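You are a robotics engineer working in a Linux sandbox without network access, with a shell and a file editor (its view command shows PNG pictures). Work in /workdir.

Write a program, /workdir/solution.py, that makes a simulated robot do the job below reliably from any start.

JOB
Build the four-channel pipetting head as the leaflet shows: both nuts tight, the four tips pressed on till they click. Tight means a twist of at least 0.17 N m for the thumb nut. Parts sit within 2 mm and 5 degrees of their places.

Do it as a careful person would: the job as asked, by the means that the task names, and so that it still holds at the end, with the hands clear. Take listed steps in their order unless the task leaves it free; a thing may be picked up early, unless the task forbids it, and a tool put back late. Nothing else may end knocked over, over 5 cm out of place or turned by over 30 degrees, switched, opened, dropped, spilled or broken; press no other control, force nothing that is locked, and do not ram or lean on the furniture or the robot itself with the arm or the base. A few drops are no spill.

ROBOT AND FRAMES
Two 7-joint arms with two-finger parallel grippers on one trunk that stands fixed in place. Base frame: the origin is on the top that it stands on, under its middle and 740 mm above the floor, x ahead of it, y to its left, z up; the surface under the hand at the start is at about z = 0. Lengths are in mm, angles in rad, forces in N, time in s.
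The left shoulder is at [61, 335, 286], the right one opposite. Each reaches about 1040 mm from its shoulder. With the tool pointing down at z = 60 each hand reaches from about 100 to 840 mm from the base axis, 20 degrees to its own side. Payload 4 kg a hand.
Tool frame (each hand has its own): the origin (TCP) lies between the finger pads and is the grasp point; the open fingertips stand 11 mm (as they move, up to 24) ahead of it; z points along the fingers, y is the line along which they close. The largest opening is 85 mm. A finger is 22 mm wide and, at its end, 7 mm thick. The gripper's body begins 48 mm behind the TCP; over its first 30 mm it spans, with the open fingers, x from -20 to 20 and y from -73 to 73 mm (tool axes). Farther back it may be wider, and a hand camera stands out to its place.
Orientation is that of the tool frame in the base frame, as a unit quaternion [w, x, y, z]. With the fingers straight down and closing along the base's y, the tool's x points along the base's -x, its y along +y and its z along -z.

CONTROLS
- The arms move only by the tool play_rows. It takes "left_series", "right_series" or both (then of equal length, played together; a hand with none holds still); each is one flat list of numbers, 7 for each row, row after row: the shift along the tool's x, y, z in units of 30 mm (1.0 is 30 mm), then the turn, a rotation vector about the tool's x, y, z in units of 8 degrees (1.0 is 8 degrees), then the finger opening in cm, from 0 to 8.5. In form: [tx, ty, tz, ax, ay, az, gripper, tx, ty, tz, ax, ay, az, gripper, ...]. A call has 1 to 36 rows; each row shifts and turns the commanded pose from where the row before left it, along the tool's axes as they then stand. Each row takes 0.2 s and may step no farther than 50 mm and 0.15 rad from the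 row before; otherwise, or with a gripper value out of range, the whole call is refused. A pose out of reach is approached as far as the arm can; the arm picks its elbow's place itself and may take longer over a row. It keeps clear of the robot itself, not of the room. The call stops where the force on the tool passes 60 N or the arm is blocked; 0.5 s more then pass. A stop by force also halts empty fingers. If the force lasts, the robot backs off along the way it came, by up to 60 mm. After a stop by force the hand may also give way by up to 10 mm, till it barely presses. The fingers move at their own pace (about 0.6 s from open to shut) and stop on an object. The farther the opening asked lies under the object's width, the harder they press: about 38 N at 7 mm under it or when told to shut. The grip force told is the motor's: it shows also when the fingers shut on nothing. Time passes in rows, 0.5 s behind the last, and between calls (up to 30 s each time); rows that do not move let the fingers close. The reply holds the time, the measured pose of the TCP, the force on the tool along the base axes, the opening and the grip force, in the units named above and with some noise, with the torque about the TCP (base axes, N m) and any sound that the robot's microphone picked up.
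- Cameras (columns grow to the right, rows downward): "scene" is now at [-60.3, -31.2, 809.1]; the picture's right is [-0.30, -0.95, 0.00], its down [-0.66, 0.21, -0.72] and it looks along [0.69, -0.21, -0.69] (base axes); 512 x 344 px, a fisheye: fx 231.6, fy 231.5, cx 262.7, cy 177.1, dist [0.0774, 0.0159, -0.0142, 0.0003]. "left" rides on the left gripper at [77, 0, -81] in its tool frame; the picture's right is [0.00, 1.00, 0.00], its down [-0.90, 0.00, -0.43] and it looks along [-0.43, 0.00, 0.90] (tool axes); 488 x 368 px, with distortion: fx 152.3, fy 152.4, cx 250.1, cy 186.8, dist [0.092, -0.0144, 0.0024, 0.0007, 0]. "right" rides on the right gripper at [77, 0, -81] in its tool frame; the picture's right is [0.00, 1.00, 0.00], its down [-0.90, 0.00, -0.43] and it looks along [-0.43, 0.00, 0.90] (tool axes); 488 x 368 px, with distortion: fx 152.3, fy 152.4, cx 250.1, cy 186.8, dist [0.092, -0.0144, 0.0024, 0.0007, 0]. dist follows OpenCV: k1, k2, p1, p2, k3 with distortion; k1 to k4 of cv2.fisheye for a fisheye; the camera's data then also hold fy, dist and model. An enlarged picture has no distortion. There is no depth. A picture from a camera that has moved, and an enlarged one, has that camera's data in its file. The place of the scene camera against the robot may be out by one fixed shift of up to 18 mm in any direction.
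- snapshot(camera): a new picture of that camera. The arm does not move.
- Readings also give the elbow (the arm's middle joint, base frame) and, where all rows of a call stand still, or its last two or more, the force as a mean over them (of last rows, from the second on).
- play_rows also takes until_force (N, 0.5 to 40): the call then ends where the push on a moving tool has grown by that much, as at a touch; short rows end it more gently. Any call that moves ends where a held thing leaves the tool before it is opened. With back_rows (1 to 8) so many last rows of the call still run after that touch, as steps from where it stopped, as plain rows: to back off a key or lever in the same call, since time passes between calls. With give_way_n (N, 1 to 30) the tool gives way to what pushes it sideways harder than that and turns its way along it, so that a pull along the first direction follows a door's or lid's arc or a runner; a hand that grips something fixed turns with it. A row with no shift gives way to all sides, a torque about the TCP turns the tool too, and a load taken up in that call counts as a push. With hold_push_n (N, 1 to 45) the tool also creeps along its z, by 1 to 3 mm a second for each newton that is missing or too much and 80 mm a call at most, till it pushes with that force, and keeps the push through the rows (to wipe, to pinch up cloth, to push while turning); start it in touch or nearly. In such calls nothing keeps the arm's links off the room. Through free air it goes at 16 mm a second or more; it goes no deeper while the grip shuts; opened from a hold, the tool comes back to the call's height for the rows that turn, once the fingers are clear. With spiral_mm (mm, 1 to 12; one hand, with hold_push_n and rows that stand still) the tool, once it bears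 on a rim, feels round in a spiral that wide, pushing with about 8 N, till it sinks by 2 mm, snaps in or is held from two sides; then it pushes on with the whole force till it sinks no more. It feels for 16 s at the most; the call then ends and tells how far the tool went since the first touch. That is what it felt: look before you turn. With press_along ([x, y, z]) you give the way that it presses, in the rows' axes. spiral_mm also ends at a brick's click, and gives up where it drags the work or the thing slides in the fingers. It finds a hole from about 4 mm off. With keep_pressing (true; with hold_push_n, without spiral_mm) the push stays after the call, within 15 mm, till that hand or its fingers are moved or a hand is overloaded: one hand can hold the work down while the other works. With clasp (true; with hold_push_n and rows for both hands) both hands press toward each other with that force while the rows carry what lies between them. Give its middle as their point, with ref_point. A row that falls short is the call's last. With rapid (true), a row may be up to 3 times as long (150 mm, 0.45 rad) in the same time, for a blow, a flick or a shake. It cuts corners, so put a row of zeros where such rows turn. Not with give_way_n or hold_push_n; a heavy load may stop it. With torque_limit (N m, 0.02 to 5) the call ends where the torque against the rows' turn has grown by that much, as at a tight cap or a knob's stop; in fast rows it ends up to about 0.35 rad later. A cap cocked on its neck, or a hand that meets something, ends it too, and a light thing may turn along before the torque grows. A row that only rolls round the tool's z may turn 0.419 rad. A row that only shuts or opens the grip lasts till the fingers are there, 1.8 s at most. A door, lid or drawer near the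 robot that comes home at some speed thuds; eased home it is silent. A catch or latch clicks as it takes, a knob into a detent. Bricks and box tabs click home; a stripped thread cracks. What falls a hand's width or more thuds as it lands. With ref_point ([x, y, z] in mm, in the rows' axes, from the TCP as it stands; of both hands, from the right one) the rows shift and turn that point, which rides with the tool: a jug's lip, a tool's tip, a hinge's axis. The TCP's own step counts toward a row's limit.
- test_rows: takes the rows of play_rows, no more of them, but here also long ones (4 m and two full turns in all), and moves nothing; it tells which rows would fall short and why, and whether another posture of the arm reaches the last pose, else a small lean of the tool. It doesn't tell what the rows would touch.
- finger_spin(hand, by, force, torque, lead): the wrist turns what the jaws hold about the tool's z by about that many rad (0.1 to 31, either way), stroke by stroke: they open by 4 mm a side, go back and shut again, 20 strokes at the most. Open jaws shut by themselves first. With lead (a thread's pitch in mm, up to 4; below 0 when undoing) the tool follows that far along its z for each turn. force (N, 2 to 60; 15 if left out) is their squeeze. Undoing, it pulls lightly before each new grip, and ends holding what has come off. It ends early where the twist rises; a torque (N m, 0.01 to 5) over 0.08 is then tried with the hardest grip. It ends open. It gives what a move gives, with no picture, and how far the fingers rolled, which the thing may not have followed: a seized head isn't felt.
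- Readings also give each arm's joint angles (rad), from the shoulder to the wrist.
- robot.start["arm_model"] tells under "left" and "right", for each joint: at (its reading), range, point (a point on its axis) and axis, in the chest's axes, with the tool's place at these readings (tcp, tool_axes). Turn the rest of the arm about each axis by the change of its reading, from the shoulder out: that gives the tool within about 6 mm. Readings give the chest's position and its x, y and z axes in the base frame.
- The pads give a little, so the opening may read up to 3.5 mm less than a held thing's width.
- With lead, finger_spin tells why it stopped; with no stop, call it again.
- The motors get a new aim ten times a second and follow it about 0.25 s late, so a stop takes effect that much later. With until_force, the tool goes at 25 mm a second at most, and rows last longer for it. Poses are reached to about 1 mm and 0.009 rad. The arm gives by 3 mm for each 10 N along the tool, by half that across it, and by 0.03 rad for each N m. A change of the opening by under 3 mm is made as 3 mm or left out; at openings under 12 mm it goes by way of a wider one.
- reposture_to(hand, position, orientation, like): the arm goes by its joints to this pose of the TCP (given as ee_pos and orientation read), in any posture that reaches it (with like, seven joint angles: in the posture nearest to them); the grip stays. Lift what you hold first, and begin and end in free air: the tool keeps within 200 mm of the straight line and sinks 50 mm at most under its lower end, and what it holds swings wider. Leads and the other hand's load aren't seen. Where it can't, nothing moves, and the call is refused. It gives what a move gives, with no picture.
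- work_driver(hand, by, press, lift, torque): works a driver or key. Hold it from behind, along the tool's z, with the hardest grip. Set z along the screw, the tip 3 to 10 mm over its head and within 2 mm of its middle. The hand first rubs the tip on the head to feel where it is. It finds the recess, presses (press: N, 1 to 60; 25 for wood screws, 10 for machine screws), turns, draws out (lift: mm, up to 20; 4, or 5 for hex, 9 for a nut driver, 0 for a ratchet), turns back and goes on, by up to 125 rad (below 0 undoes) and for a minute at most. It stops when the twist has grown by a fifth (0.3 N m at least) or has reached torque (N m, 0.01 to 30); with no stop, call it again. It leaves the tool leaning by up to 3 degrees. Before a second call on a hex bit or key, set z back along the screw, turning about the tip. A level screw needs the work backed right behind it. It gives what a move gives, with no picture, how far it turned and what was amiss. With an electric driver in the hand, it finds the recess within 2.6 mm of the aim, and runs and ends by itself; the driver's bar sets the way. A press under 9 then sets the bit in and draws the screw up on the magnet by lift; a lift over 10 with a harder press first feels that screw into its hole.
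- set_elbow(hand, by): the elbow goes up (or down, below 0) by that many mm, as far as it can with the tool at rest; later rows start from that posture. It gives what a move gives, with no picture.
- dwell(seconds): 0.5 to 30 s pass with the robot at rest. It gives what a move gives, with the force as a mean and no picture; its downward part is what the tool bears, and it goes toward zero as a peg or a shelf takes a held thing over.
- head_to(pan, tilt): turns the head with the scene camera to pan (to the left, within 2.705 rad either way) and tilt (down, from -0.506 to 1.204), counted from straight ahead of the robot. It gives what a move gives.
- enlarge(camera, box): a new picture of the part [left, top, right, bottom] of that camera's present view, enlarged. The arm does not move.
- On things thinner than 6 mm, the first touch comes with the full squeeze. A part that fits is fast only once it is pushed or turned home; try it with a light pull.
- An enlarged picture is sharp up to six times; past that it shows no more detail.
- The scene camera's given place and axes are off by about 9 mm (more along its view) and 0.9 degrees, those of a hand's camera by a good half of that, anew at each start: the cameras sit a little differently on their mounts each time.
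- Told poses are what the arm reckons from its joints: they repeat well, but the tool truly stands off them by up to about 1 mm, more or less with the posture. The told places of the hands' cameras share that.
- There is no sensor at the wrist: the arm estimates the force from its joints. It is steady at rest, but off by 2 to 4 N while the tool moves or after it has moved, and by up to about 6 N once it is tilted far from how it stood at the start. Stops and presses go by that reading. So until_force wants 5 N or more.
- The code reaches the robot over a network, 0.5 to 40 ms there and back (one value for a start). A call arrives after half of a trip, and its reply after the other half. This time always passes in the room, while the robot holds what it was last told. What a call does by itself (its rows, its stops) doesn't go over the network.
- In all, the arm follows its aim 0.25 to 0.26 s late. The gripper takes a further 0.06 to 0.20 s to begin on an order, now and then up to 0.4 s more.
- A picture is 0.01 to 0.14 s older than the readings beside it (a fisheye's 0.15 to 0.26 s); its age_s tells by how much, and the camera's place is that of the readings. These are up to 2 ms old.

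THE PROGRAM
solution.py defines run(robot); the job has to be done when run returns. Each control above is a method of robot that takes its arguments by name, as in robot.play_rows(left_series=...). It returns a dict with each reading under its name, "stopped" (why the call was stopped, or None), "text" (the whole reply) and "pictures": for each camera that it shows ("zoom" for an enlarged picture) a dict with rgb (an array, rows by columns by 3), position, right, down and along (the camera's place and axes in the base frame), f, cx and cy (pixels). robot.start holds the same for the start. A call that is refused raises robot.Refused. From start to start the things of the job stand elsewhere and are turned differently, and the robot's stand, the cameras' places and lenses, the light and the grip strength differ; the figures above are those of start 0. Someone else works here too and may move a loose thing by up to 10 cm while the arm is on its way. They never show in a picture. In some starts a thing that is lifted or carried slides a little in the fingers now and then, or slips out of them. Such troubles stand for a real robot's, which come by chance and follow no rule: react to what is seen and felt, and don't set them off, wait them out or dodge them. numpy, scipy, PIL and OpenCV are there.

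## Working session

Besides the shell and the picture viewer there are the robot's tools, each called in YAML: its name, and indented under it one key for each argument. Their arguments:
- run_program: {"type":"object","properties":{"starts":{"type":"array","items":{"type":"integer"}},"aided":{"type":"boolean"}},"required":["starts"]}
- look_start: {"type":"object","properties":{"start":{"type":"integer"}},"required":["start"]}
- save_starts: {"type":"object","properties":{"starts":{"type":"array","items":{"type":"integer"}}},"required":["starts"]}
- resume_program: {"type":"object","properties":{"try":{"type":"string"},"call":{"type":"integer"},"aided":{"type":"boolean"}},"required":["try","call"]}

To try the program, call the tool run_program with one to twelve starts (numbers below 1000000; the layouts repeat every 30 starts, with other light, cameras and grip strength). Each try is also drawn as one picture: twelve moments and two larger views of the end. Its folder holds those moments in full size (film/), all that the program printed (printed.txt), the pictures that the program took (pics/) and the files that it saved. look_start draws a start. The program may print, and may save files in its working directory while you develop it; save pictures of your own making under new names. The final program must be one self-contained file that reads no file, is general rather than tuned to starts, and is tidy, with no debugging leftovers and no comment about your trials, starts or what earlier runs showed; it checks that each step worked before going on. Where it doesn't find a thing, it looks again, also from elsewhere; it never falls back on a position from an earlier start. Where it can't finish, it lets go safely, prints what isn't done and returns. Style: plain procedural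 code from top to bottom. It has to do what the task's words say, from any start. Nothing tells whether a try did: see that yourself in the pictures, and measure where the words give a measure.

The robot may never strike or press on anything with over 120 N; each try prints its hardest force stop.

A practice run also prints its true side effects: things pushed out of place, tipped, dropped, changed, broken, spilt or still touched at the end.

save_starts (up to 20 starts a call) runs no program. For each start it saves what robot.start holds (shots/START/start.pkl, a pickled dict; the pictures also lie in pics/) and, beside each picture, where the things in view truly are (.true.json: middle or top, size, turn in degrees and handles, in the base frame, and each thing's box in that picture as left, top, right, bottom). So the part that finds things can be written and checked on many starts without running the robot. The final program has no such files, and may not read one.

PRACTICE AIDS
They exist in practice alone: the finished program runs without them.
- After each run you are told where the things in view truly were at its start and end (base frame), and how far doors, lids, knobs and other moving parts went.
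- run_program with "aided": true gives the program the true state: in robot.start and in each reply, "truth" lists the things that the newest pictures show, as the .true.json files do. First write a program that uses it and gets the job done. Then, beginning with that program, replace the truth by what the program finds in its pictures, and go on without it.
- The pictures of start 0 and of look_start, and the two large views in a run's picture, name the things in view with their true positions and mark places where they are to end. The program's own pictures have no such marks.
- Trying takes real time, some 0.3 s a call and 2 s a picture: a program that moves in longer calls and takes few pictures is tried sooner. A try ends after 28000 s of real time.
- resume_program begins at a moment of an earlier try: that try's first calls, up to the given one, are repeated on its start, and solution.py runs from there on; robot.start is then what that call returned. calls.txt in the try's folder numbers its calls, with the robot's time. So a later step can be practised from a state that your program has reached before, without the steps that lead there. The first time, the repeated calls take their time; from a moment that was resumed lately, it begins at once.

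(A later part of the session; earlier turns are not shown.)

```bash
cd /workdir; cat dev/lg.sh; for s in 69 71 74 76 77; do echo == $s; grep -n "DROP\|PRINT\|NUDGE\|  plan\|new \|update" runs/030_start$s/log.txt | cut -c1-220 | tail -42; done
```

```text
#!/bin/bash
# lg.sh run from to
awk -v a=$2 -v b=$3 '$1+0>=a && $1+0<=b' runs/$1/log.txt | grep -v reposture | cut -c1-${4:-190}
== 69
92: 541.8 c416 DROP cylinder [ 390.31 -155.91  100.2 ]
94: 544.8 c418 PRINT Trying again: simulated slip.
96: 551.5 c437 update scene masked gone [] missing [] 038_upd.jpg 6s
97: 551.5 c437     new cylinder [ 380.07 -151.38   -0.  ] tilt 0.00 TRUE d=[-0.93 -0.38 -0.35] tilt 0
126: 703.9 c544 DROP clamp [439.19   1.89 172.2 ]
128: 706.7 c546 PRINT Trying again: simulated slip.
130: 713.2 c565 update scene masked gone [] missing [] 052_upd.jpg 6s
131: 713.2 c565     new clamp [436.8   -1.18  14.  ] tilt 0.00 TRUE d=[-3.2  -0.18  1.  ] tilt 8
133: 727.7 c572   plan clamp [439.36  -0.07  13.39] ('left', np.float64(1.6), False) 0s
149: 792.8 c625 DROP nut [  97.05 -217.86  173.2 ]
151: 795.6 c627 PRINT Trying again: simulated slip.
153: 802.9 c646 update scene masked gone [] missing [] 060_upd.jpg 0s
154: 802.9 c646     new nut [  60.69 -156.99    0.  ] tilt 0.00 
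171:1060.0 c693   plan nut [  61.36 -156.35   14.15] ('left', np.float64(7.2), False) 4s
195:1060.0 c717 PRINT Trying again: no hand can get there.
196:1060.0 c717   plan nut [  61.36 -156.35   14.15] ('left', np.float64(7.2), False) 4s
220:1060.0 c741 PRINT Trying again: no hand can get there.
221:1060.0 c741   plan nut [  61.36 -156.35   14.15] ('left', np.float64(7.2), False) 5s
245:1060.0 c765 PRINT Trying again: no hand can get there.
246:1060.0 c765   plan nut [  61.36 -156.35   14.15] ('left', np.float64(7.2), False) 4s
270:1060.0 c789 PRINT Trying again: no hand can get there.
271:1060.0 c789   plan nut [  61.36 -156.35   14.15] ('left', np.float64(7.2), False) 5s
295:1060.0 c813 PRINT Trying again: no hand can get there.
296:1060.0 c813   plan nut [  61.36 -156.35   14.15] ('left', np.float64(7.2), False) 4s
320:1060.0 c837 PRINT Trying again: no hand can get there.
321:1060.0 c837   plan nut [  61.36 -156.35   14.15] ('left', np.float64(7.2), False) 5s
345:1060.0 c861 PRINT Trying again: no hand can get there.
346:1060.0 c861   plan nut [  61.36 -156.35   14.15] ('left', np.float64(7.2), False) 4s
370:1060.0 c885 PRINT Trying again: no hand can get there.
371:1060.0 c885   plan nut [  61.36 -156.35   14.15] ('left', np.float64(7.2), False) 4s
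395:1060.0 c909 PRINT Trying again: no hand can get there.
396:1060.0 c909   plan nut [  61.36 -156.35   14.15] ('left', np.float64(7.2), False) 5s
420:1060.0 c933 PRINT Trying again: no hand can get there.
421:1060.0 c933   plan nut [  61.36 -156.35   14.15] ('left', np.float64(7.2), False) 4s
445:1060.0 c957 PRINT Trying again: no hand can get there.
446:1060.0 c957   plan nut [  61.36 -156.35   14.15] ('left', np.float64(7.2), False) 4s
470:1060.0 c981 PRINT Trying again: no hand can get there.
471:1060.0 c981   plan nut [  61.36 -156.35   14.15] ('left', np.float64(7.2), False) 5s
495:1060.0 c1005 PRINT Trying again: no hand can get there.
496:1060.0 c1005   plan nut [  61.36 -156.35   14.15] ('left', np.float64(7.2), False) 5s
520:1060.0 c1029 PRINT Trying again: no hand can get there.
521:1060.0 c1029 PRINT Stopped: a thumb nut could not be fitted. Not done: thumb nut, tip, tip, tip, tip
== 71
142: 727.4 c567 update right masked gone [] missing ['piston'] 042_upd.jpg 5s
143: 735.6 c570 update right masked gone [] missing ['piston'] 043_upd.jpg 5s
144: 744.0 c573 update right masked gone [] missing ['piston'] 044_upd.jpg 1s
145: 751.8 c576 update right masked gone [] missing ['piston'] 045_upd.jpg 2s
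146: 761.1 c579 update right masked gone [] missing ['piston'] 046_upd.jpg 1s
147: 767.9 c582 update right masked gone [] missing ['piston'] 047_upd.jpg 4s
148: 776.6 c585 update right masked gone [] missing [] 048_upd.jpg 4s
149: 776.6 c585     new piston [316.56  33.87  15.83] tilt 1.62 TRUE d=[ -4.13 -42.59  -9.09] tilt 120
150: 776.6 c585   plan piston [316.56  33.87  15.83] ('right', np.float64(6.0), False) 3s
152: 790.8 c592   plan piston [313.38  29.     3.89] None 20s
153: 790.8 c592   plan piston [313.38  29.     3.89] None 14s
154: 790.8 c592 NUDGE piston [313.38  29.     3.89]
155: 790.8 c592 PRINT Trying again: the piston cannot be reached.
156: 790.8 c592   plan piston [313.38  29.     3.89] None 15s
157: 790.8 c592   plan piston [313.38  29.     3.89] None 15s
158: 790.8 c592 NUDGE piston [313.38  29.     3.89]
159: 790.8 c592 PRINT Trying again: the piston cannot be reached.
160: 790.8 c592   plan piston [313.38  29.     3.89] None 15s
161: 790.8 c592   plan piston [313.38  29.     3.89] None 15s
162: 790.8 c592 NUDGE piston [313.38  29.     3.89]
163: 790.8 c592 PRINT Trying again: the piston cannot be reached.
164: 790.8 c592   plan piston [313.38  29.     3.89] None 17s
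165: 790.8 c592   plan piston [313.38  29.     3.89] None 15s
166: 790.8 c592 NUDGE piston [313.38  29.     3.89]
167: 790.8 c592 PRINT Trying again: the piston cannot be reached.
168: 790.8 c592   plan piston [313.38  29.     3.89] None 15s
169: 790.8 c592   plan piston [313.38  29.     3.89] None 14s
170: 790.8 c592 NUDGE piston [313.38  29.     3.89]
171: 790.8 c592 PRINT Trying again: the piston cannot be reached.
172: 790.8 c592   plan piston [313.38  29.     3.89] None 18s
173: 790.8 c592   plan piston [313.38  29.     3.89] None 14s
174: 790.8 c592 NUDGE piston [313.38  29.     3.89]
175: 790.8 c592 PRINT Trying again: the piston cannot be reached.
176: 790.8 c592   plan piston [313.38  29.     3.89] None 15s
177: 790.8 c592   plan piston [313.38  29.     3.89] None 15s
178: 790.8 c592 NUDGE piston [313.38  29.     3.89]
179: 790.8 c592 PRINT Trying again: the piston cannot be reached.
180: 790.8 c592   plan piston [313.38  29.     3.89] None 16s
181: 790.8 c592   plan piston [313.38  29.     3.89] None 14s
182: 790.8 c592 NUDGE piston [313.38  29.     3.89]
183: 790.8 c592 PRINT Trying again: the piston cannot be reached.
184: 790.8 c592 PRINT Stopped: a piston could not be fitted. Not done: piston, guide plate, seal ring, seal ring, seal ring, seal ring, cylinder, cylinder, cylinder, cylinder, clamp plate, thumb nut, thumb nut, tip, tip,
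== 74
336:1870.2 c1241 update left masked gone [] missing ['nut'] 146_upd.jpg 0s
337:1875.4 c1244 update left masked gone [] missing ['nut'] 147_upd.jpg 0s
338:1883.9 c1248 update left masked gone [] missing ['nut'] 148_upd.jpg 0s
339:1888.9 c1251 update left masked gone [] missing ['nut'] 149_upd.jpg 0s
341:1903.8 c1258 update right masked gone [] missing ['nut'] 150_upd.jpg 0s
343:1917.2 c1264 update left masked gone [] missing ['nut'] 151_upd.jpg 0s
344:1928.0 c1270 update left masked gone [] missing ['nut'] 152_upd.jpg 0s
345:1934.4 c1273 update left masked gone [] missing ['nut'] 153_upd.jpg 0s
346:1937.6 c1276 update left masked gone [] missing ['nut'] 154_upd.jpg 0s
347:1944.2 c1279 update left masked gone [] missing ['nut'] 155_upd.jpg 0s
348:1951.3 c1282 update left masked gone [] missing ['nut'] 156_upd.jpg 0s
359:1962.5 c1296 update left masked gone [] missing ['nut'] 157_upd.jpg 0s
361:1971.9 c1301 update left masked gone [] missing ['nut'] 158_upd.jpg 0s
363:1989.2 c1308 update right masked gone [] missing ['nut'] 159_upd.jpg 0s
366:2005.0 c1314 update right masked gone [] missing ['nut'] 160_upd.jpg 0s
368:2015.8 c1319 update right masked gone [] missing ['nut'] 161_upd.jpg 0s
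369:2021.8 c1322 update right masked gone [] missing ['nut'] 162_upd.jpg 0s
370:2025.3 c1325 update right masked gone [] missing ['nut'] 163_upd.jpg 0s
372:2039.0 c1332 update left masked gone [] missing ['nut'] 164_upd.jpg 0s
374:2045.8 c1350 update scene  gone [] missing ['nut'] 165_upd.jpg 1s
375:2056.0 c1354 update left  gone [] missing ['nut'] 166_upd.jpg 0s
376:2059.2 c1357 update left  gone [] missing ['nut'] 167_upd.jpg 0s
377:2062.8 c1360 update left  gone [] missing ['nut'] 168_upd.jpg 0s
378:2065.4 c1363 update left  gone [] missing ['nut'] 169_upd.jpg 0s
380:2080.3 c1370 update right  gone [] missing ['nut'] 170_upd.jpg 0s
381:2089.8 c1374 update right  gone [] missing ['nut'] 171_upd.jpg 0s
382:2092.8 c1377 update right  gone [] missing ['nut'] 172_upd.jpg 0s
383:2101.6 c1381 update right  gone [] missing ['nut'] 173_upd.jpg 0s
384:2107.4 c1384 update right  gone [] missing ['nut'] 174_upd.jpg 0s
385:2113.4 c1387 update right  gone [] missing ['nut'] 175_upd.jpg 0s
386:2121.5 c1390 update right  gone [] missing ['nut'] 176_upd.jpg 0s
388:2134.7 c1395 update right  gone [] missing ['nut'] 177_upd.jpg 0s
390:2146.3 c1400 update right  gone [] missing ['nut'] 178_upd.jpg 0s
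391:2150.9 c1403 update right  gone [] missing ['nut'] 179_upd.jpg 0s
393:2161.8 c1408 update right  gone [] missing ['nut'] 180_upd.jpg 0s
394:2171.1 c1412 update right  gone [] missing ['nut'] 181_upd.jpg 0s
418:2206.9 c1441 update left  gone [] missing ['nut'] 182_upd.jpg 0s
419:2218.4 c1445 update left  gone [] missing ['nut'] 183_upd.jpg 0s
421:2231.5 c1452 update right  gone [] missing ['nut'] 184_upd.jpg 0s
422:2236.1 c1455 update right  gone [] missing ['nut'] 185_upd.jpg 0s
424:2249.4 c1462 update left  gone [] missing ['nut'] 186_upd.jpg 0s
425:2249.4 c1462 PRINT Stopped: a thumb nut could not be found. Not done: thumb nut, tip, tip, tip, tip
== 76
157: 869.7 c631     new nut [ 397.53 -254.43    0.  ] tilt 0.00 
172:1101.1 c668   plan nut [ 113.17 -309.13    5.75] None 16s
174:1131.4 c677   plan nut [ 106.5  -303.61   12.12] None 8s
175:1131.4 c677 NUDGE nut [ 106.5  -303.61   12.12]
176:1131.4 c677 PRINT Trying again: the thumb nut cannot be reached.
177:1131.4 c677   plan nut [ 106.5  -303.61   12.12] None 8s
178:1131.4 c677 NUDGE nut [ 106.5  -303.61   12.12]
179:1131.4 c677 PRINT Trying again: the thumb nut cannot be reached.
180:1131.4 c677   plan nut [ 106.5  -303.61   12.12] None 8s
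181:1131.4 c677 NUDGE nut [ 106.5  -303.61   12.12]
182:1131.4 c677 PRINT Trying again: the thumb nut cannot be reached.
183:1131.4 c677   plan nut [ 106.5  -303.61   12.12] None 8s
184:1131.4 c677 NUDGE nut [ 106.5  -303.61   12.12]
185:1131.4 c677 PRINT Trying again: the thumb nut cannot be reached.
186:1131.4 c677   plan nut [ 106.5  -303.61   12.12] None 8s
187:1131.4 c677 NUDGE nut [ 106.5  -303.61   12.12]
188:1131.4 c677 PRINT Trying again: the thumb nut cannot be reached.
189:1131.4 c677   plan nut [ 106.5  -303.61   12.12] None 8s
190:1131.4 c677 NUDGE nut [ 106.5  -303.61   12.12]
191:1131.4 c677 PRINT Trying again: the thumb nut cannot be reached.
192:1131.4 c677   plan nut [ 106.5  -303.61   12.12] None 8s
193:1131.4 c677 NUDGE nut [ 106.5  -303.61   12.12]
194:1131.4 c677 PRINT Trying again: the thumb nut cannot be reached.
195:1131.4 c677   plan nut [ 106.5  -303.61   12.12] None 9s
196:1131.4 c677 NUDGE nut [ 106.5  -303.61   12.12]
197:1131.4 c677 PRINT Trying again: the thumb nut cannot be reached.
198:1131.4 c677   plan nut [ 106.5  -303.61   12.12] None 8s
199:1131.4 c677 NUDGE nut [ 106.5  -303.61   12.12]
200:1131.4 c677 PRINT Trying again: the thumb nut cannot be reached.
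201:1131.4 c677   plan nut [ 106.5  -303.61   12.12] None 9s
202:1131.4 c677 NUDGE nut [ 106.5  -303.61   12.12]
203:1131.4 c677 PRINT Trying again: the thumb nut cannot be reached.
204:1131.4 c677   plan nut [ 106.5  -303.61   12.12] None 8s
205:1131.4 c677 NUDGE nut [ 106.5  -303.61   12.12]
206:1131.4 c677 PRINT Trying again: the thumb nut cannot be reached.
207:1131.4 c677   plan nut [ 106.5  -303.61   12.12] None 8s
208:1131.4 c677 NUDGE nut [ 106.5  -303.61   12.12]
209:1131.4 c677 PRINT Trying again: the thumb nut cannot be reached.
210:1131.4 c677   plan nut [ 106.5  -303.61   12.12] None 8s
211:1131.4 c677 NUDGE nut [ 106.5  -303.61   12.12]
212:1131.4 c677 PRINT Trying again: the thumb nut cannot be reached.
213:1131.4 c677 PRINT Stopped: a thumb nut could not be fitted. Not done: thumb nut, tip, tip, tip, tip
== 77
99: 463.8 c312 PRINT Trying again: the piston cannot be reached.
100: 463.8 c312   plan piston [250.43 -44.74  11.65] None 21s
101: 463.8 c312   plan piston [250.43 -44.74  11.65] None 20s
102: 463.8 c312 NUDGE piston [250.43 -44.74  11.65]
103: 463.8 c312 PRINT Trying again: the piston cannot be reached.
104: 463.8 c312   plan piston [250.43 -44.74  11.65] None 25s
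105: 463.8 c312   plan piston [250.43 -44.74  11.65] None 20s
106: 463.8 c312 NUDGE piston [250.43 -44.74  11.65]
107: 463.8 c312 PRINT Trying again: the piston cannot be reached.
108: 463.8 c312   plan piston [250.43 -44.74  11.65] None 16s
109: 463.8 c312   plan piston [250.43 -44.74  11.65] None 15s
110: 463.8 c312 NUDGE piston [250.43 -44.74  11.65]
111: 463.8 c312 PRINT Trying again: the piston cannot be reached.
112: 463.8 c312   plan piston [250.43 -44.74  11.65] None 26s
113: 463.8 c312   plan piston [250.43 -44.74  11.65] None 17s
114: 463.8 c312 NUDGE piston [250.43 -44.74  11.65]
115: 463.8 c312 PRINT Trying again: the piston cannot be reached.
116: 463.8 c312   plan piston [250.43 -44.74  11.65] None 18s
117: 463.8 c312   plan piston [250.43 -44.74  11.65] None 35s
118: 463.8 c312 NUDGE piston [250.43 -44.74  11.65]
119: 463.8 c312 PRINT Trying again: the piston cannot be reached.
120: 463.8 c312   plan piston [250.43 -44.74  11.65] None 17s
121: 463.8 c312   plan piston [250.43 -44.74  11.65] None 20s
122: 463.8 c312 NUDGE piston [250.43 -44.74  11.65]
123: 463.8 c312 PRINT Trying again: the piston cannot be reached.
124: 463.8 c312   plan piston [250.43 -44.74  11.65] None 17s
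125: 463.8 c312   plan piston [250.43 -44.74  11.65] None 16s
126: 463.8 c312 NUDGE piston [250.43 -44.74  11.65]
127: 463.8 c312 PRINT Trying again: the piston cannot be reached.
128: 463.8 c312   plan piston [250.43 -44.74  11.65] None 20s
129: 463.8 c312   plan piston [250.43 -44.74  11.65] None 17s
130: 463.8 c312 NUDGE piston [250.43 -44.74  11.65]
131: 463.8 c312 PRINT Trying again: the piston cannot be reached.
132: 463.8 c312   plan piston [250.43 -44.74  11.65] None 17s
133: 463.8 c312   plan piston [250.43 -44.74  11.65] None 16s
134: 463.8 c312 NUDGE piston [250.43 -44.74  11.65]
135: 463.8 c312 PRINT Trying again: the piston cannot be reached.
136: 463.8 c312   plan piston [250.43 -44.74  11.65] None 20s
137: 463.8 c312   plan piston [250.43 -44.74  11.65] None 23s
138: 463.8 c312 NUDGE piston [250.43 -44.74  11.65]
139: 463.8 c312 PRINT Trying again: the piston cannot be reached.
140: 463.8 c312 PRINT Stopped: a piston could not be fitted. Not done: piston, guide plate, seal ring, seal ring, seal ring, seal ring, cylinder, cylinder, cylinder, cylinder, clamp plate, thumb nut, thumb nut, tip, tip,
```

```bash
cd /workdir && dev/lg.sh 030_start71 180 730 210 | grep -v "update .*missing \['piston'\]\|test_rows" | head -120
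```

```text
 194.7 c133 locate piston right 0.64 [275.25 226.     4.  ] tilt 0.00 moved [ 0.44 -0.03  0.  ] TRUE d=[ 0.25  0.   -0.5 ] tilt 0 006_loc.jpg
 194.7 c134 grasp piston right hold [ 0.   0.  82.2] lean -0.00 tilt 0.00 roll 0.19 strain 0.00
 199.0 c137   feel 9  off [1.85 1.   0.  ] F [-1.2, 0.0, 0.6] 
 206.4 c143   held 1 0.54 0.54 d [-0.01 -0.01 -0.15] dlean 0.000 open 8.0 TRUE d=[ 0.71 -0.28 -0.5 ] tilt 0 007_held.jpg
 211.1 c145   feel 9  off [0.58 0.44 2.6 ] F [-1.5, -0.5, 4.5] foot 20.1
 215.1 c148 seat piston 0.56 [ 0.47  0.07 -0.05] TRUE d=[ 0.45 -0.45 -0.5 ] tilt 0 008_seat.jpg real 444
 221.1 c155 locate piston right 0.64 [274.28 309.84   4.  ] tilt 0.00 moved [ 0.5  -0.15  0.  ] TRUE d=[ 0.28 -0.16 -0.5 ] tilt 0 009_loc.jpg
 221.1 c156 grasp piston right hold [ 0.   0.  82.2] lean -0.00 tilt 0.00 roll 0.14 strain 0.64
 225.3 c159   feel 9  off [ 0.12 -0.04  0.  ] F [-1.1, 0.9, 1.4] 
 235.8 c165   held 1 0.49 0.50 d [-0.01  0.06  0.32] dlean 0.000 open 8.0 TRUE d=[-0.22 -0.63 -0.1 ] tilt 0 010_held.jpg
 235.8 c166     play_rows stopped: stopped in row 7 (right hand): the held thing left the tool; the commanded pose is now the measured one
 237.6 c166   MOVEFAIL right at [280.3  18.5 130.9] goal [280.5   18.61 123.  ] [ 0.   -0.   -0.01] [ 0.84  0.48 -0.23  1.87  0.15  0.8   0.43] ["right joints allow a turn about the tool's z of: [4.712, -3.665]
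 237.6 c166 PRINT Trying again: the right hand did not get to [280.  19. 123.] (stopped in row 7 (right hand): the held thing left the tool; the commanded pose is now the measured one).
 244.2 c185 update scene masked gone [] missing [] 011_upd.jpg 5s
 244.2 c185     new piston [276.35  18.57  30.  ] tilt 0.00 TRUE d=[-3.65 -0.43  9.5 ] tilt 0
 259.9 c192 locate piston right 0.56 [275.9  183.99   4.  ] tilt 0.00 moved [-0.85 -0.02  0.  ] TRUE d=[-0.1  -0.01 -0.5 ] tilt 0 012_loc.jpg
 259.9 c193 grasp piston right hold [ 0.   0.  82.2] lean -0.00 tilt 0.00 roll -0.76 strain 0.00
 264.1 c196   feel 9  off [ 0.5  -0.79 -0.2 ] F [0.0, 1.4, 0.9] 
 269.1 c201 DROP piston [276.23 183.52 170.3 ]
 269.1 c202     play_rows stopped: None heard: thud
 271.9 c203 PRINT Trying again: simulated slip.
 278.6 c222 update scene masked gone [] missing [] 013_upd.jpg 6s
 278.6 c222     new piston [273.4  180.24  19.83] tilt 1.62 TRUE d=[ 0.06 -0.29 -0.09] tilt 93
 294.7 c229 locate piston right 0.57 [274.4  268.17   4.  ] tilt 0.00 moved [0.23 0.35 0.  ] TRUE d=[ 0.4   0.17 -0.5 ] tilt 0 014_loc.jpg
 294.7 c230 grasp piston right hold [ 0.   0.  82.2] lean -0.00 tilt 0.00 roll -0.82 strain 0.25
 299.0 c233   feel 9  off [ 0.5  -0.07 -0.2 ] F [-0.9, 1.1, 1.0] 
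 306.6 c239   held 1 0.51 0.52 d [-0.01 -0.06  0.15] dlean 0.000 open 8.0 TRUE d=[ 0.24 -0.2  -0.  ] tilt 0 015_held.jpg
 313.5 c243   feel 9  off [0.47 0.55 0.6 ] F [-1.3, 1.6, -0.4] foot 18.1
 317.1 c246 seat piston 0.21 [-1.54 -0.06  0.09] TRUE d=[  0.5  -27.45  -0.5 ] tilt 0 016_seat.jpg real 643
 322.6 c253 locate piston right 0.30 [300.65   6.2   23.81] tilt 1.60 moved [-16.14  -3.16 -48.99] TRUE d=[18.2  -4.58 -0.49] tilt 120 017_loc.jpg
 322.6 c253 PRINT Trying again: the piston is not where it was.
 327.9 c271 update scene masked gone [] missing [] 018_upd.jpg 5s
 327.9 c271     new piston [254.32  18.32  37.83] tilt 1.62 TRUE d=[ 13.31 -43.12  12.91] tilt 120
 327.9 c271   plan piston [273.63 180.59  19.83] ('left', np.float64(5.4), False) 1s
 327.9 c271   plan piston [254.32  18.32  37.83] ('left', np.float64(4.6), False) 1s
 327.9 c271   plan piston [273.63 180.59  19.83] ('left', np.float64(5.4), False) 1s
 327.9 c271   plan piston [254.32  18.32  37.83] ('left', np.float64(3.6), False) 2s
 348.5 c278 locate piston left 0.33 [259.47  13.75  27.61] tilt 1.58 moved [ 3.95 -4.63 -8.54] TRUE d=[ 17.27 -47.75   4.37] tilt 120 019_loc.jpg
 348.5 c278   plan piston [259.47  13.75  27.61] ('left', np.float64(4.3), False) 2s
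 348.5 c279 grasp piston left hold [-63.59   0.    38.65] lean -1.30 tilt 1.01 roll 1.04 strain 0.00
 356.0 c282   feel 9  off [ 0.2  -0.15  0.15] F [3.2, 0.7, 1.7] 
 357.3 c284     play_rows stopped: stopped in row 4 (left hand): the held thing left the tool; the commanded pose is now the measured one
 358.4 c284   MOVEFAIL left at [241.7 -57.3  54.2] goal [242.3  -57.85  63.45] [-0.   -0.    0.01] [ 1.52  1.04 -0.29  1.74  1.1   1.4  -1.13] ["left joints allow a turn about the tool's z of: [4.363, -2.094]",
 358.4 c284 PRINT Trying again: the left hand did not get to [242. -58.  63.] (stopped in row 4 (left hand): the held thing left the tool; the commanded pose is now the measured one).
 367.2 c303 update scene masked gone [] missing [] 020_upd.jpg 7s
 367.2 c303     new piston [254.03  15.75  37.83] tilt 1.62 TRUE d=[ 13.52 -45.68  12.91] tilt 120
 367.2 c303   plan piston [273.63 180.59  19.83] ('left', np.float64(5.4), False) 1s
 367.2 c303   plan piston [254.03  15.75  37.83] ('left', np.float64(3.7), False) 2s
 391.2 c313 locate piston left 0.32 [259.33 -86.71  27.41] tilt 1.59 moved [  4.12 -19.54  -9.17] TRUE d=[ 17.64 -65.22   3.74] tilt 120 021_loc.jpg
 391.2 c313 PRINT Trying again: the piston is not where it was.
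 398.9 c331 update scene masked gone [] missing [] 022_upd.jpg 4s
 398.9 c331     new piston [254.18   4.1   37.83] tilt 1.62 TRUE d=[13.12 25.54 12.91] tilt 120
 398.9 c331   plan piston [273.63 180.59  19.83] ('left', np.float64(5.4), False) 1s
 398.9 c331   plan piston [254.18   4.1   37.83] ('right', np.float64(4.2), False) 3s
 417.8 c338 locate piston right 0.22 [292.73  10.08  40.94] tilt 1.65 moved [ -0.58 -19.58   1.55] TRUE d=[12.54  5.96 14.46] tilt 120 023_loc.jpg
 417.8 c338 PRINT Trying again: the piston is not where it was.
 425.9 c356 update scene masked gone [] missing [] 024_upd.jpg 7s
 425.9 c356     new piston [311.37  49.2   15.83] tilt 1.62 TRUE d=[ -9.13 -27.25  -9.09] tilt 120
 425.9 c356   plan piston [273.63 180.59  19.83] ('left', np.float64(5.4), False) 1s
 425.9 c356   plan piston [311.37  49.2   15.83] None 15s
 459.0 c365 locate piston left 0.55 [274.02 181.35  19.63] tilt 1.61 moved [0.52 0.73 0.06] TRUE d=[ 0.82  0.79 -0.03] tilt 93 025_loc.jpg
 459.0 c365   plan piston [274.02 181.35  19.63] ('left', np.float64(4.9), False) 1s
 459.0 c366 grasp piston left hold [-53.25   0.    55.04] lean -1.05 tilt 0.59 roll 0.58 strain 0.00
 464.8 c369   feel 9  off [ 1.28 -0.89 -0.31] F [1.7, 1.6, -0.6] 
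 479.1 c376   held 1 0.14 0.12 d [-7.2  -0.01  4.11] dlean 0.000 open 8.0 TRUE d=[-0.8  -0.24  1.01] tilt 2 026_held.jpg
 482.2 c378   feel 8  off [ 1.52 -0.4   2.07] F [3.8, 2.3, 2.1] foot 1.4
 485.8 c381 seat piston 0.70 [ 2.49 -0.29 -0.14] TRUE d=[-2.34  0.46 -0.47] tilt 0 027_seat.jpg real 970
 485.8 c381 set_down piston [ 508.85 -444.48    0.03] 0.00
 502.1 c391 locate piston right 0.56 [ 511.15 -444.91   -0.  ] tilt 0.00 moved [ 2.49 -0.37 -0.03] TRUE d=[ 0.15  0.09 -0.5 ] tilt 0 028_loc.jpg
 502.1 c392 grasp piston right hold [ 0.   0.  82.2] lean -0.00 tilt 0.00 roll 0.65 strain 0.00
 506.4 c395   feel 9  off [ 1.05 -0.09  0.1 ] F [0.6, 1.5, -0.1] 
 514.8 c401   held 1 0.49 0.50 d [-0.01  0.14  0.18] dlean 0.000 open 8.0 TRUE d=[ 0.21  0.02 -0.4 ] tilt 0 029_held.jpg
 519.5 c403   feel 9  off [ 0.65 -0.1   2.2 ] F [-2.1, 1.3, 4.8] foot 19.7
 523.5 c406 seat piston 0.58 [ 0.42 -0.38 -0.04] TRUE d=[ 0.55  0.55 -0.5 ] tilt 0 030_seat.jpg real 1021
 523.5 c406   plan piston [311.37  49.2   15.83] None 18s
 548.2 c414 locate piston right 0.52 [282.05  47.34  25.43] tilt 1.83 moved [ 8.8  28.69  0.95] TRUE d=[-0.33  1.44 -8.14] tilt 120 031_loc.jpg
 548.2 c414   plan piston [282.05  47.34  25.43] ('right', np.float64(3.7), False) 2s
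 556.7 c421 locate piston right 0.29 [339.14  21.31  19.82] tilt 1.63 moved [-21.2   -3.13   2.68] TRUE d=[-21.53  -1.69  -5.46] tilt 120 032_loc.jpg
 556.7 c421 PRINT Trying again: the piston is not where it was.
 563.8 c439 update scene masked gone [] missing [] 033_upd.jpg 7s
 563.8 c439     new piston [254.34  18.13  37.83] tilt 1.62 TRUE d=[-24.69 -14.31 -26.09] tilt 0
 563.8 c439   plan piston [254.34  18.13  37.83] ('left', np.float64(4.6), False) 1s
 563.8 c439   plan piston [254.34  18.13  37.83] ('left', np.float64(3.6), False) 2s
 585.5 c448 locate piston left 0.34 [260.19  14.65  26.79] tilt 1.59 moved [ 5.06 -3.53 -9.79] TRUE d=[-19.62 -17.84 -35.88] tilt 0 034_loc.jpg
 585.5 c448   plan piston [260.19  14.65  26.79] ('left', np.float64(5.5), False) 5s
 585.5 c449 grasp piston left hold [-59.59   0.    39.85] lean -1.30 tilt 1.01 roll 1.03 strain 0.00
 593.6 c452   feel 9  off [ 0.49  1.61 -0.26] F [2.4, 1.7, 1.3] 
 595.0 c454     play_rows stopped: stopped in row 5 (left hand): the held thing left the tool; the commanded pose is now the measured one
 596.1 c454   MOVEFAIL left at [242.4 -52.1  58.6] goal [241.81 -53.71  63.16] [0. 0. 0.] [ 1.52  1.03 -0.29  1.74  1.09  1.4  -1.13] ["left joints allow a turn about the tool's z of: [4.363, -2.094]", 'stopped
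 596.1 c454 PRINT Trying again: the left hand did not get to [242. -54.  63.] (stopped in row 5 (left hand): the held thing left the tool; the commanded pose is now the measured one).
 604.8 c473 update scene masked gone [] missing [] 035_upd.jpg 14s
 604.8 c473     new piston [254.38  17.86  37.83] tilt 1.62 TRUE d=[-24.52 -14.58 -26.09] tilt 0
 604.8 c473   plan piston [254.38  17.86  37.83] ('left', np.float64(3.7), False) 3s
 628.4 c482 locate piston left 0.33 [259.29  13.96  27.75] tilt 1.59 moved [ 3.96 -3.95 -8.81] TRUE d=[-20.56 -18.54 -34.9 ] tilt 0 036_loc.jpg
 628.4 c482   plan piston [259.29  13.96  27.75] ('left', np.float64(4.7), False) 4s
 628.4 c483 grasp piston left hold [-63.59   0.    39.85] lean -1.30 tilt 1.01 roll 1.02 strain 0.00
 636.2 c486   feel 9  off [-1.37 -1.58  0.79] F [3.4, 0.8, 0.5] 
 637.7 c488     play_rows stopped: stopped in row 4 (left hand): the held thing left the tool; the commanded pose is now the measured one
 638.8 c488   MOVEFAIL left at [239.7 -58.6  56.9] goal [241.77 -58.22  63.51] [-0.  0.  0.] [ 1.53  1.04 -0.28  1.72  1.08  1.4  -1.11] ["left joints allow a turn about the tool's z of: [4.363, -1.92]", 'stopp
 638.8 c488 PRINT Trying again: the left hand did not get to [242. -58.  64.] (stopped in row 4 (left hand): the held thing left the tool; the commanded pose is now the measured one).
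 647.4 c507 update scene masked gone [] missing [] 037_upd.jpg 5s
 647.4 c507     new piston [253.87  16.39  37.83] tilt 1.62 TRUE d=[-24.57 -16.03 -26.09] tilt 0
 647.4 c507   plan piston [253.87  16.39  37.83] ('left', np.float64(3.7), False) 2s
 669.4 c518 locate piston left 0.33 [259.81 -89.88  26.66] tilt 1.57 moved [  4.07 -23.35  -9.17] TRUE d=[-20.5  -39.38 -35.26] tilt 0 038_loc.jpg
 669.4 c518 PRINT Trying again: the piston is not where it was.
 677.2 c536 update scene masked gone [] missing [] 039_upd.jpg 11s
 677.2 c536     new piston [254.31   4.02  37.83] tilt 1.62 TRUE d=[13.2  25.47 12.91] tilt 120
 677.2 c536   plan piston [254.31   4.02  37.83] ('right', np.float64(4.2), False) 3s
 701.0 c545 locate piston right 0.21 [298.58   6.01  37.39] tilt 1.64 moved [  5.79 -22.09  -1.21] TRUE d=[18.99  3.37 11.7 ] tilt 120 040_loc.jpg
 701.0 c545 PRINT Trying again: the piston is not where it was.
```

```bash
cd /workdir && dev/lg.sh 030_start74 1000 1870 200 | grep -v "update .*missing \['nut'\]\|test_rows" | tail -42; echo; dev/lg.sh 030_start76 840 1135 200 | grep -v "test_rows" | head -20; echo; dev/lg.sh 030_start77 250 464 200 | grep -v "test_rows" | head -40
```

```text
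1027.1 c742     finger_spin right 1092.9 [ 1.55  0.44  0.83  1.97 -0.43  0.91 -1.94] [280.3, -16.9, 158.1] fingers rolled: 16.005 strokes: 6
1100.6 c744     finger_spin stopped: the twist at the wrist rose to the torque asked for
1100.6 c744     finger_spin right 1131.9 [ 1.3   0.39  0.47  1.95 -0.25  0.87 -0.99] [280.6, -17.1, 158.0] fingers rolled: 5.847 strokes: 4
1137.6 c746     finger_spin right 1150.9 [ 0.87  0.37 -0.1   1.94  0.04  0.84  0.33] [279.7, -17.2, 157.7] fingers rolled: 0.593 strokes: 2
1157.7 c750 tightened [279.91 -16.93 127.57] 
1157.7 c750   plan nut [476.01 -95.74   5.75] ('left', np.float64(3.9), False) 4s
1183.0 c763 locate nut left 0.65 [ 470.66 -104.56   12.  ] tilt 1.55 moved [ 2.99 -2.93  0.22]  069_loc.jpg
1183.0 c763   plan nut [ 470.66 -104.56   12.  ] ('right', np.float64(6.1), False) 7s
1212.3 c777 locate nut right 0.48 [ 469.28 -104.34   12.1 ] tilt 1.58 moved [-1.34  0.17 -0.06]  070_loc.jpg
1212.3 c777   plan nut [ 469.28 -104.34   12.1 ] ('right', np.float64(4.9), False) 3s
1212.3 c778 grasp nut right hold [-2.    0.   21.75] lean -1.57 tilt 0.39 roll -0.68 strain 0.00
1218.8 c781   feel 9  off [2.52 0.68 0.52] F [-0.9, 1.9, -0.5] 
1225.8 c787   held 1 0.68 0.70 d [-0.08  0.36  0.48] dlean 0.000 open 23.2  071_held.jpg
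1225.8 c787 DROP nut [ 407.3  -101.06   38.5 ]
1228.9 c789 PRINT Trying again: simulated slip.
1250.2 c816 update left masked gone [] missing [] 074_upd.jpg 1s
1250.2 c816     new nut [333.49 -94.95   0.  ] tilt 0.00 
1257.8 c823 locate nut left 0.27 [341.55 -90.23   6.03] tilt 0.53 moved [4.54 4.73 5.08]  075_loc.jpg
1257.8 c823 PRINT Trying again: the thumb nut is not where it was.
1408.4 c921     set_elbow right 1409.3 [ 1.47  0.78 -0.95  1.66  1.3   1.32 -0.2 ] [-23.0, 215.6, 191.4]
1502.8 c986 update right  gone [] missing [] 106_upd.jpg 0s
1502.8 c986     new nut [337.4  -94.64   5.75] tilt 0.50 
1502.8 c986   plan nut [337.4  -94.64   5.75] ('right', np.float64(2.5), False) 8s
1517.3 c993 locate nut right 0.26 [339.78 -91.59   5.56] tilt 0.48 moved [ 1.65  5.52 -0.13]  107_loc.jpg
1517.3 c993   plan nut [339.78 -91.59   5.56] ('right', np.float64(2.7), False) 2s
1517.3 c994 grasp nut right hold [ 6.46  0.   26.81] lean 0.80 tilt 0.32 roll -0.43 strain 0.00
1525.1 c997   feel 9  off [-0.24  0.21  0.15] F [-1.7, 3.5, 0.2] 
1530.2 c1000 PRINT Trying again: the fingers did not get round the thumb nut.
1546.6 c1022 update left masked gone [] missing [] 109_upd.jpg 0s
1546.6 c1022     new nut [334.81 -92.29   0.  ] tilt 0.00 
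1555.4 c1029 locate nut left 0.25 [347.15 -88.46  12.18] tilt 0.53 moved [ 8.79  3.62 11.2 ]  110_loc.jpg
1555.4 c1029 PRINT Trying again: the thumb nut is not where it was.
1827.7 c1206 update right  gone [] missing [] 141_upd.jpg 0s
1827.7 c1206     new nut [337.57 -91.67   5.75] tilt 0.50 
1827.7 c1206   plan nut [337.57 -91.67   5.75] ('right', np.float64(2.5), False) 10s
1846.0 c1213 locate nut right 0.00 [334.6  -98.81   0.57] tilt 1.02 moved [-6.78 -4.99 -7.69]  142_loc.jpg
1846.0 c1213 PRINT Trying again: the thumb nut is not where it was.

 852.4 c604 locate nut right 0.59 [ 400.97 -259.55    0.  ] tilt 0.00 moved [-1.28  0.47  0.  ]  064_loc.jpg
 852.4 c605 grasp nut right hold [ 0.    0.   24.74] lean -0.00 tilt 0.00 roll 0.39 strain 0.73
 856.9 c608   feel 9  off [ 0.63  0.45 -0.24] F [-5.0, 0.3, 2.0] 
 859.5 c610 DROP nut [ 401.69 -259.18   20.  ]
 862.4 c612 PRINT Trying again: simulated slip.
 869.7 c631 update scene masked gone [] missing [] 065_upd.jpg 1s
 869.7 c631     new nut [ 397.53 -254.43    0.  ] tilt 0.00 
 880.9 c638 locate nut right 0.55 [ 399.69 -255.07    0.  ] tilt 0.00 moved [ 2.16 -0.63  0.  ]  066_loc.jpg
 880.9 c639 grasp nut right hold [ 0.    0.   24.74] lean -0.00 tilt 0.00 roll 0.18 strain 0.73
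 885.4 c642   feel 9  off [ 0.91 -0.23  0.76] F [-2.2, 1.6, 1.3] 
 894.6 c648   held 1 0.48 0.48 d [-0.07 -0.06  0.16] dlean 0.000 open 23.5  067_held.jpg
 898.0 c650   feel 9  off [-0.46 -0.29  2.2 ] F [-4.1, 0.6, 5.7] foot 133.0
 902.0 c653 seat nut 0.62 [-0.63 -0.31 -0.4 ]  068_seat.jpg real 1727
 907.0 c656   feel 9  off [0.55 0.17 0.6 ] F [-3.2, 1.5, -0.4] 
 908.9 c658     finger_spin right 971.2 [ 1.31  0.45  0.39  1.83 -0.2   0.9  -1.8 ] [279.7, 32.6, 159.2] fingers rolled: 16.005 strokes: 6
 978.5 c660     finger_spin right 1041.5 [ 1.37  0.46  0.47  1.84 -0.24  0.89 -2.1 ] [279.6, 32.6, 156.7] fingers rolled: 16.005 strokes: 6
1049.2 c662     finger_spin stopped: the twist at the wrist rose to the torque asked for
1049.2 c662     finger_spin right 1078.4 [ 1.04  0.44  0.01  1.83  0.02  0.86 -0.85] [280.5, 32.9, 155.9] fingers rolled: 5.672 strokes: 4
1084.1 c664     finger_spin stopped: the twist at the wrist rose to the torque asked for
1084.1 c664     finger_spin right 1095.3 [ 0.65  0.51 -0.55  1.8   0.35  0.92  0.93] [280.0, 32.7, 155.9] fingers rolled: 0.017 strokes: 2

 251.3 c172 update scene masked gone [] missing [] 016_upd.jpg 3s
 251.3 c172     new piston [ 608.05 -210.22    7.83] tilt 1.62 TRUE d=[-6.76  2.21 -0.09] tilt 93
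 265.4 c179 locate piston right 0.60 [179.12  43.94   4.  ] tilt 0.00 moved [ 0.    0.31 -0.  ] TRUE d=[ 0.12 -0.06 -0.5 ] tilt 0 017_loc.jpg
 265.4 c180 grasp piston right hold [ 0.   0.  82.2] lean -0.00 tilt 0.00 roll -1.57 strain 0.00
 269.8 c183   feel 9  off [0.88 1.16 1.5 ] F [1.5, -0.9, -0.9] 
 275.6 c188 DROP piston [248.1 -46.5 171.4]
 275.6 c189     play_rows stopped: None heard: thud
 278.4 c190 PRINT Trying again: simulated slip.
 284.5 c209 update scene masked gone [] missing [] 018_upd.jpg 5s
 284.5 c209     new piston [275.1  -48.46  15.83] tilt 1.62 TRUE d=[21.97 -7.13  1.91] tilt 90
 302.7 c218 locate piston right 0.53 [114.48  97.5    4.  ] tilt 0.00 moved [-0.32 -0.46 -0.  ] TRUE d=[-0.52 -0.5  -0.5 ] tilt 0 019_loc.jpg
 302.7 c219 grasp piston right hold [ 0.   0.  82.2] lean -0.00 tilt 0.00 roll -1.36 strain 0.00
 307.0 c222   feel 9  off [ 0.82 -0.4  -0.8 ] F [0.8, -1.0, -0.2] 
 315.3 c228   held 1 0.40 0.40 d [-0.01 -0.17  0.82] dlean 0.000 open 8.0 TRUE d=[-0.03  0.1   0.5 ] tilt 0 020_held.jpg
 320.0 c230   feel 9  off [0.04 0.24 2.5 ] F [-0.5, 0.5, 5.8] foot 20.0
 324.2 c233 seat piston 0.62 [-0.24 -0.   -0.1 ] TRUE d=[-0.85  0.39 -0.5 ] tilt 0 021_seat.jpg real 699
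 330.3 c240 locate piston right 0.59 [211.21  17.06   4.  ] tilt 0.00 moved [-0.07  0.14  0.  ] TRUE d=[-0.79  0.06 -0.5 ] tilt 0 022_loc.jpg
 330.3 c241 grasp piston right hold [ 0.   0.  82.2] lean -0.00 tilt 0.00 roll -1.47 strain 0.00
 334.7 c244   feel 9  off [ 0.09 -0.96 -0.  ] F [0.3, 0.0, -0.5] 
 342.1 c250   held 1 0.42 0.42 d [ 0.01 -0.01  1.33] dlean 0.000 open 8.0 TRUE d=[-0.86  0.42  0.4 ] tilt 0 023_held.jpg
 346.8 c252   feel 9  off [-0.42  0.61  2.7 ] F [-0.2, -0.2, 5.5] foot 20.2
 351.0 c255 seat piston 0.63 [ 0.08 -0.33 -0.  ] TRUE d=[ 0.13  0.18 -0.5 ] tilt 0 024_seat.jpg real 746
 351.0 c255   plan piston [ 608.05 -210.22    7.83] ('left', np.float64(6.1), False) 1s
 351.0 c255   plan piston [275.03 -48.33  15.83] ('right', np.float64(7.8), False) 15s
 382.3 c265 locate piston left 0.60 [ 613.92 -212.44    7.23] tilt 1.59 moved [ 5.73 -1.89  0.72] TRUE d=[-1.03  0.33  0.63] tilt 93 025_loc.jpg
 382.3 c265   plan piston [ 613.92 -212.44    7.23] ('left', np.float64(4.8), False) 1s
 382.3 c266 grasp piston left hold [40.35  0.   66.98] lean 0.80 tilt 0.79 roll 1.87 strain 0.60
 388.5 c269   feel 9  off [-0.66  0.59  0.31] F [-3.4, -0.3, 1.6] 
 398.8 c275   held 1 0.61 0.61 d [-0.12  0.24 -0.11] dlean 0.000 open 8.0 TRUE d=[0.07 1.62 1.06] tilt 2 026_held.jpg
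 401.8 c277   feel 8  off [-0.29 -0.26  1.41] F [-1.5, 1.5, 4.8] foot 0.8
 405.5 c280 seat piston 0.72 [ 0.49 -0.75 -0.32] TRUE d=[-1.62  0.74 -0.48] tilt 0 027_seat.jpg real 839
 405.5 c280 set_down piston [ 511.34 -259.37    0.02] 0.00
 421.3 c290 locate piston right 0.59 [ 511.82 -260.2     0.  ] tilt 0.00 moved [ 0.43 -0.94 -0.02] TRUE d=[-1.18 -0.2  -0.5 ] tilt 0 028_loc.jpg
 421.3 c291 grasp piston right hold [ 0.   0.  82.2] lean -0.00 tilt 0.00 roll 0.04 strain 0.00
 425.6 c294   feel 9  off [-0.82  0.5   0.6 ] F [-0.8, -0.1, -1.1] 
 433.9 c300   held 1 0.43 0.45 d [-0.01  0.03  0.38] dlean 0.000 open 8.0 TRUE d=[ 0.47 -0.02 -0.5 ] tilt 0 029_held.jpg
 438.5 c302   feel 9  off [0.16 0.25 2.5 ] F [-0.8, -0.8, 3.6] foot 20.0
 443.0 c305 seat piston 0.64 [ 0.57  0.02 -0.05] TRUE d=[-0.9  -0.02 -0.5 ] tilt 0 030_seat.jpg real 900
 443.0 c305   plan piston [275.03 -48.33  15.83] ('right', np.float64(7.8), False) 19s
 463.8 c312 locate piston right 0.59 [250.43 -44.74  11.65] tilt 1.58 moved [-21.47   7.47  -2.74] TRUE d=[ 0.44  0.47 -0.83] tilt 90 031_loc.jpg
```

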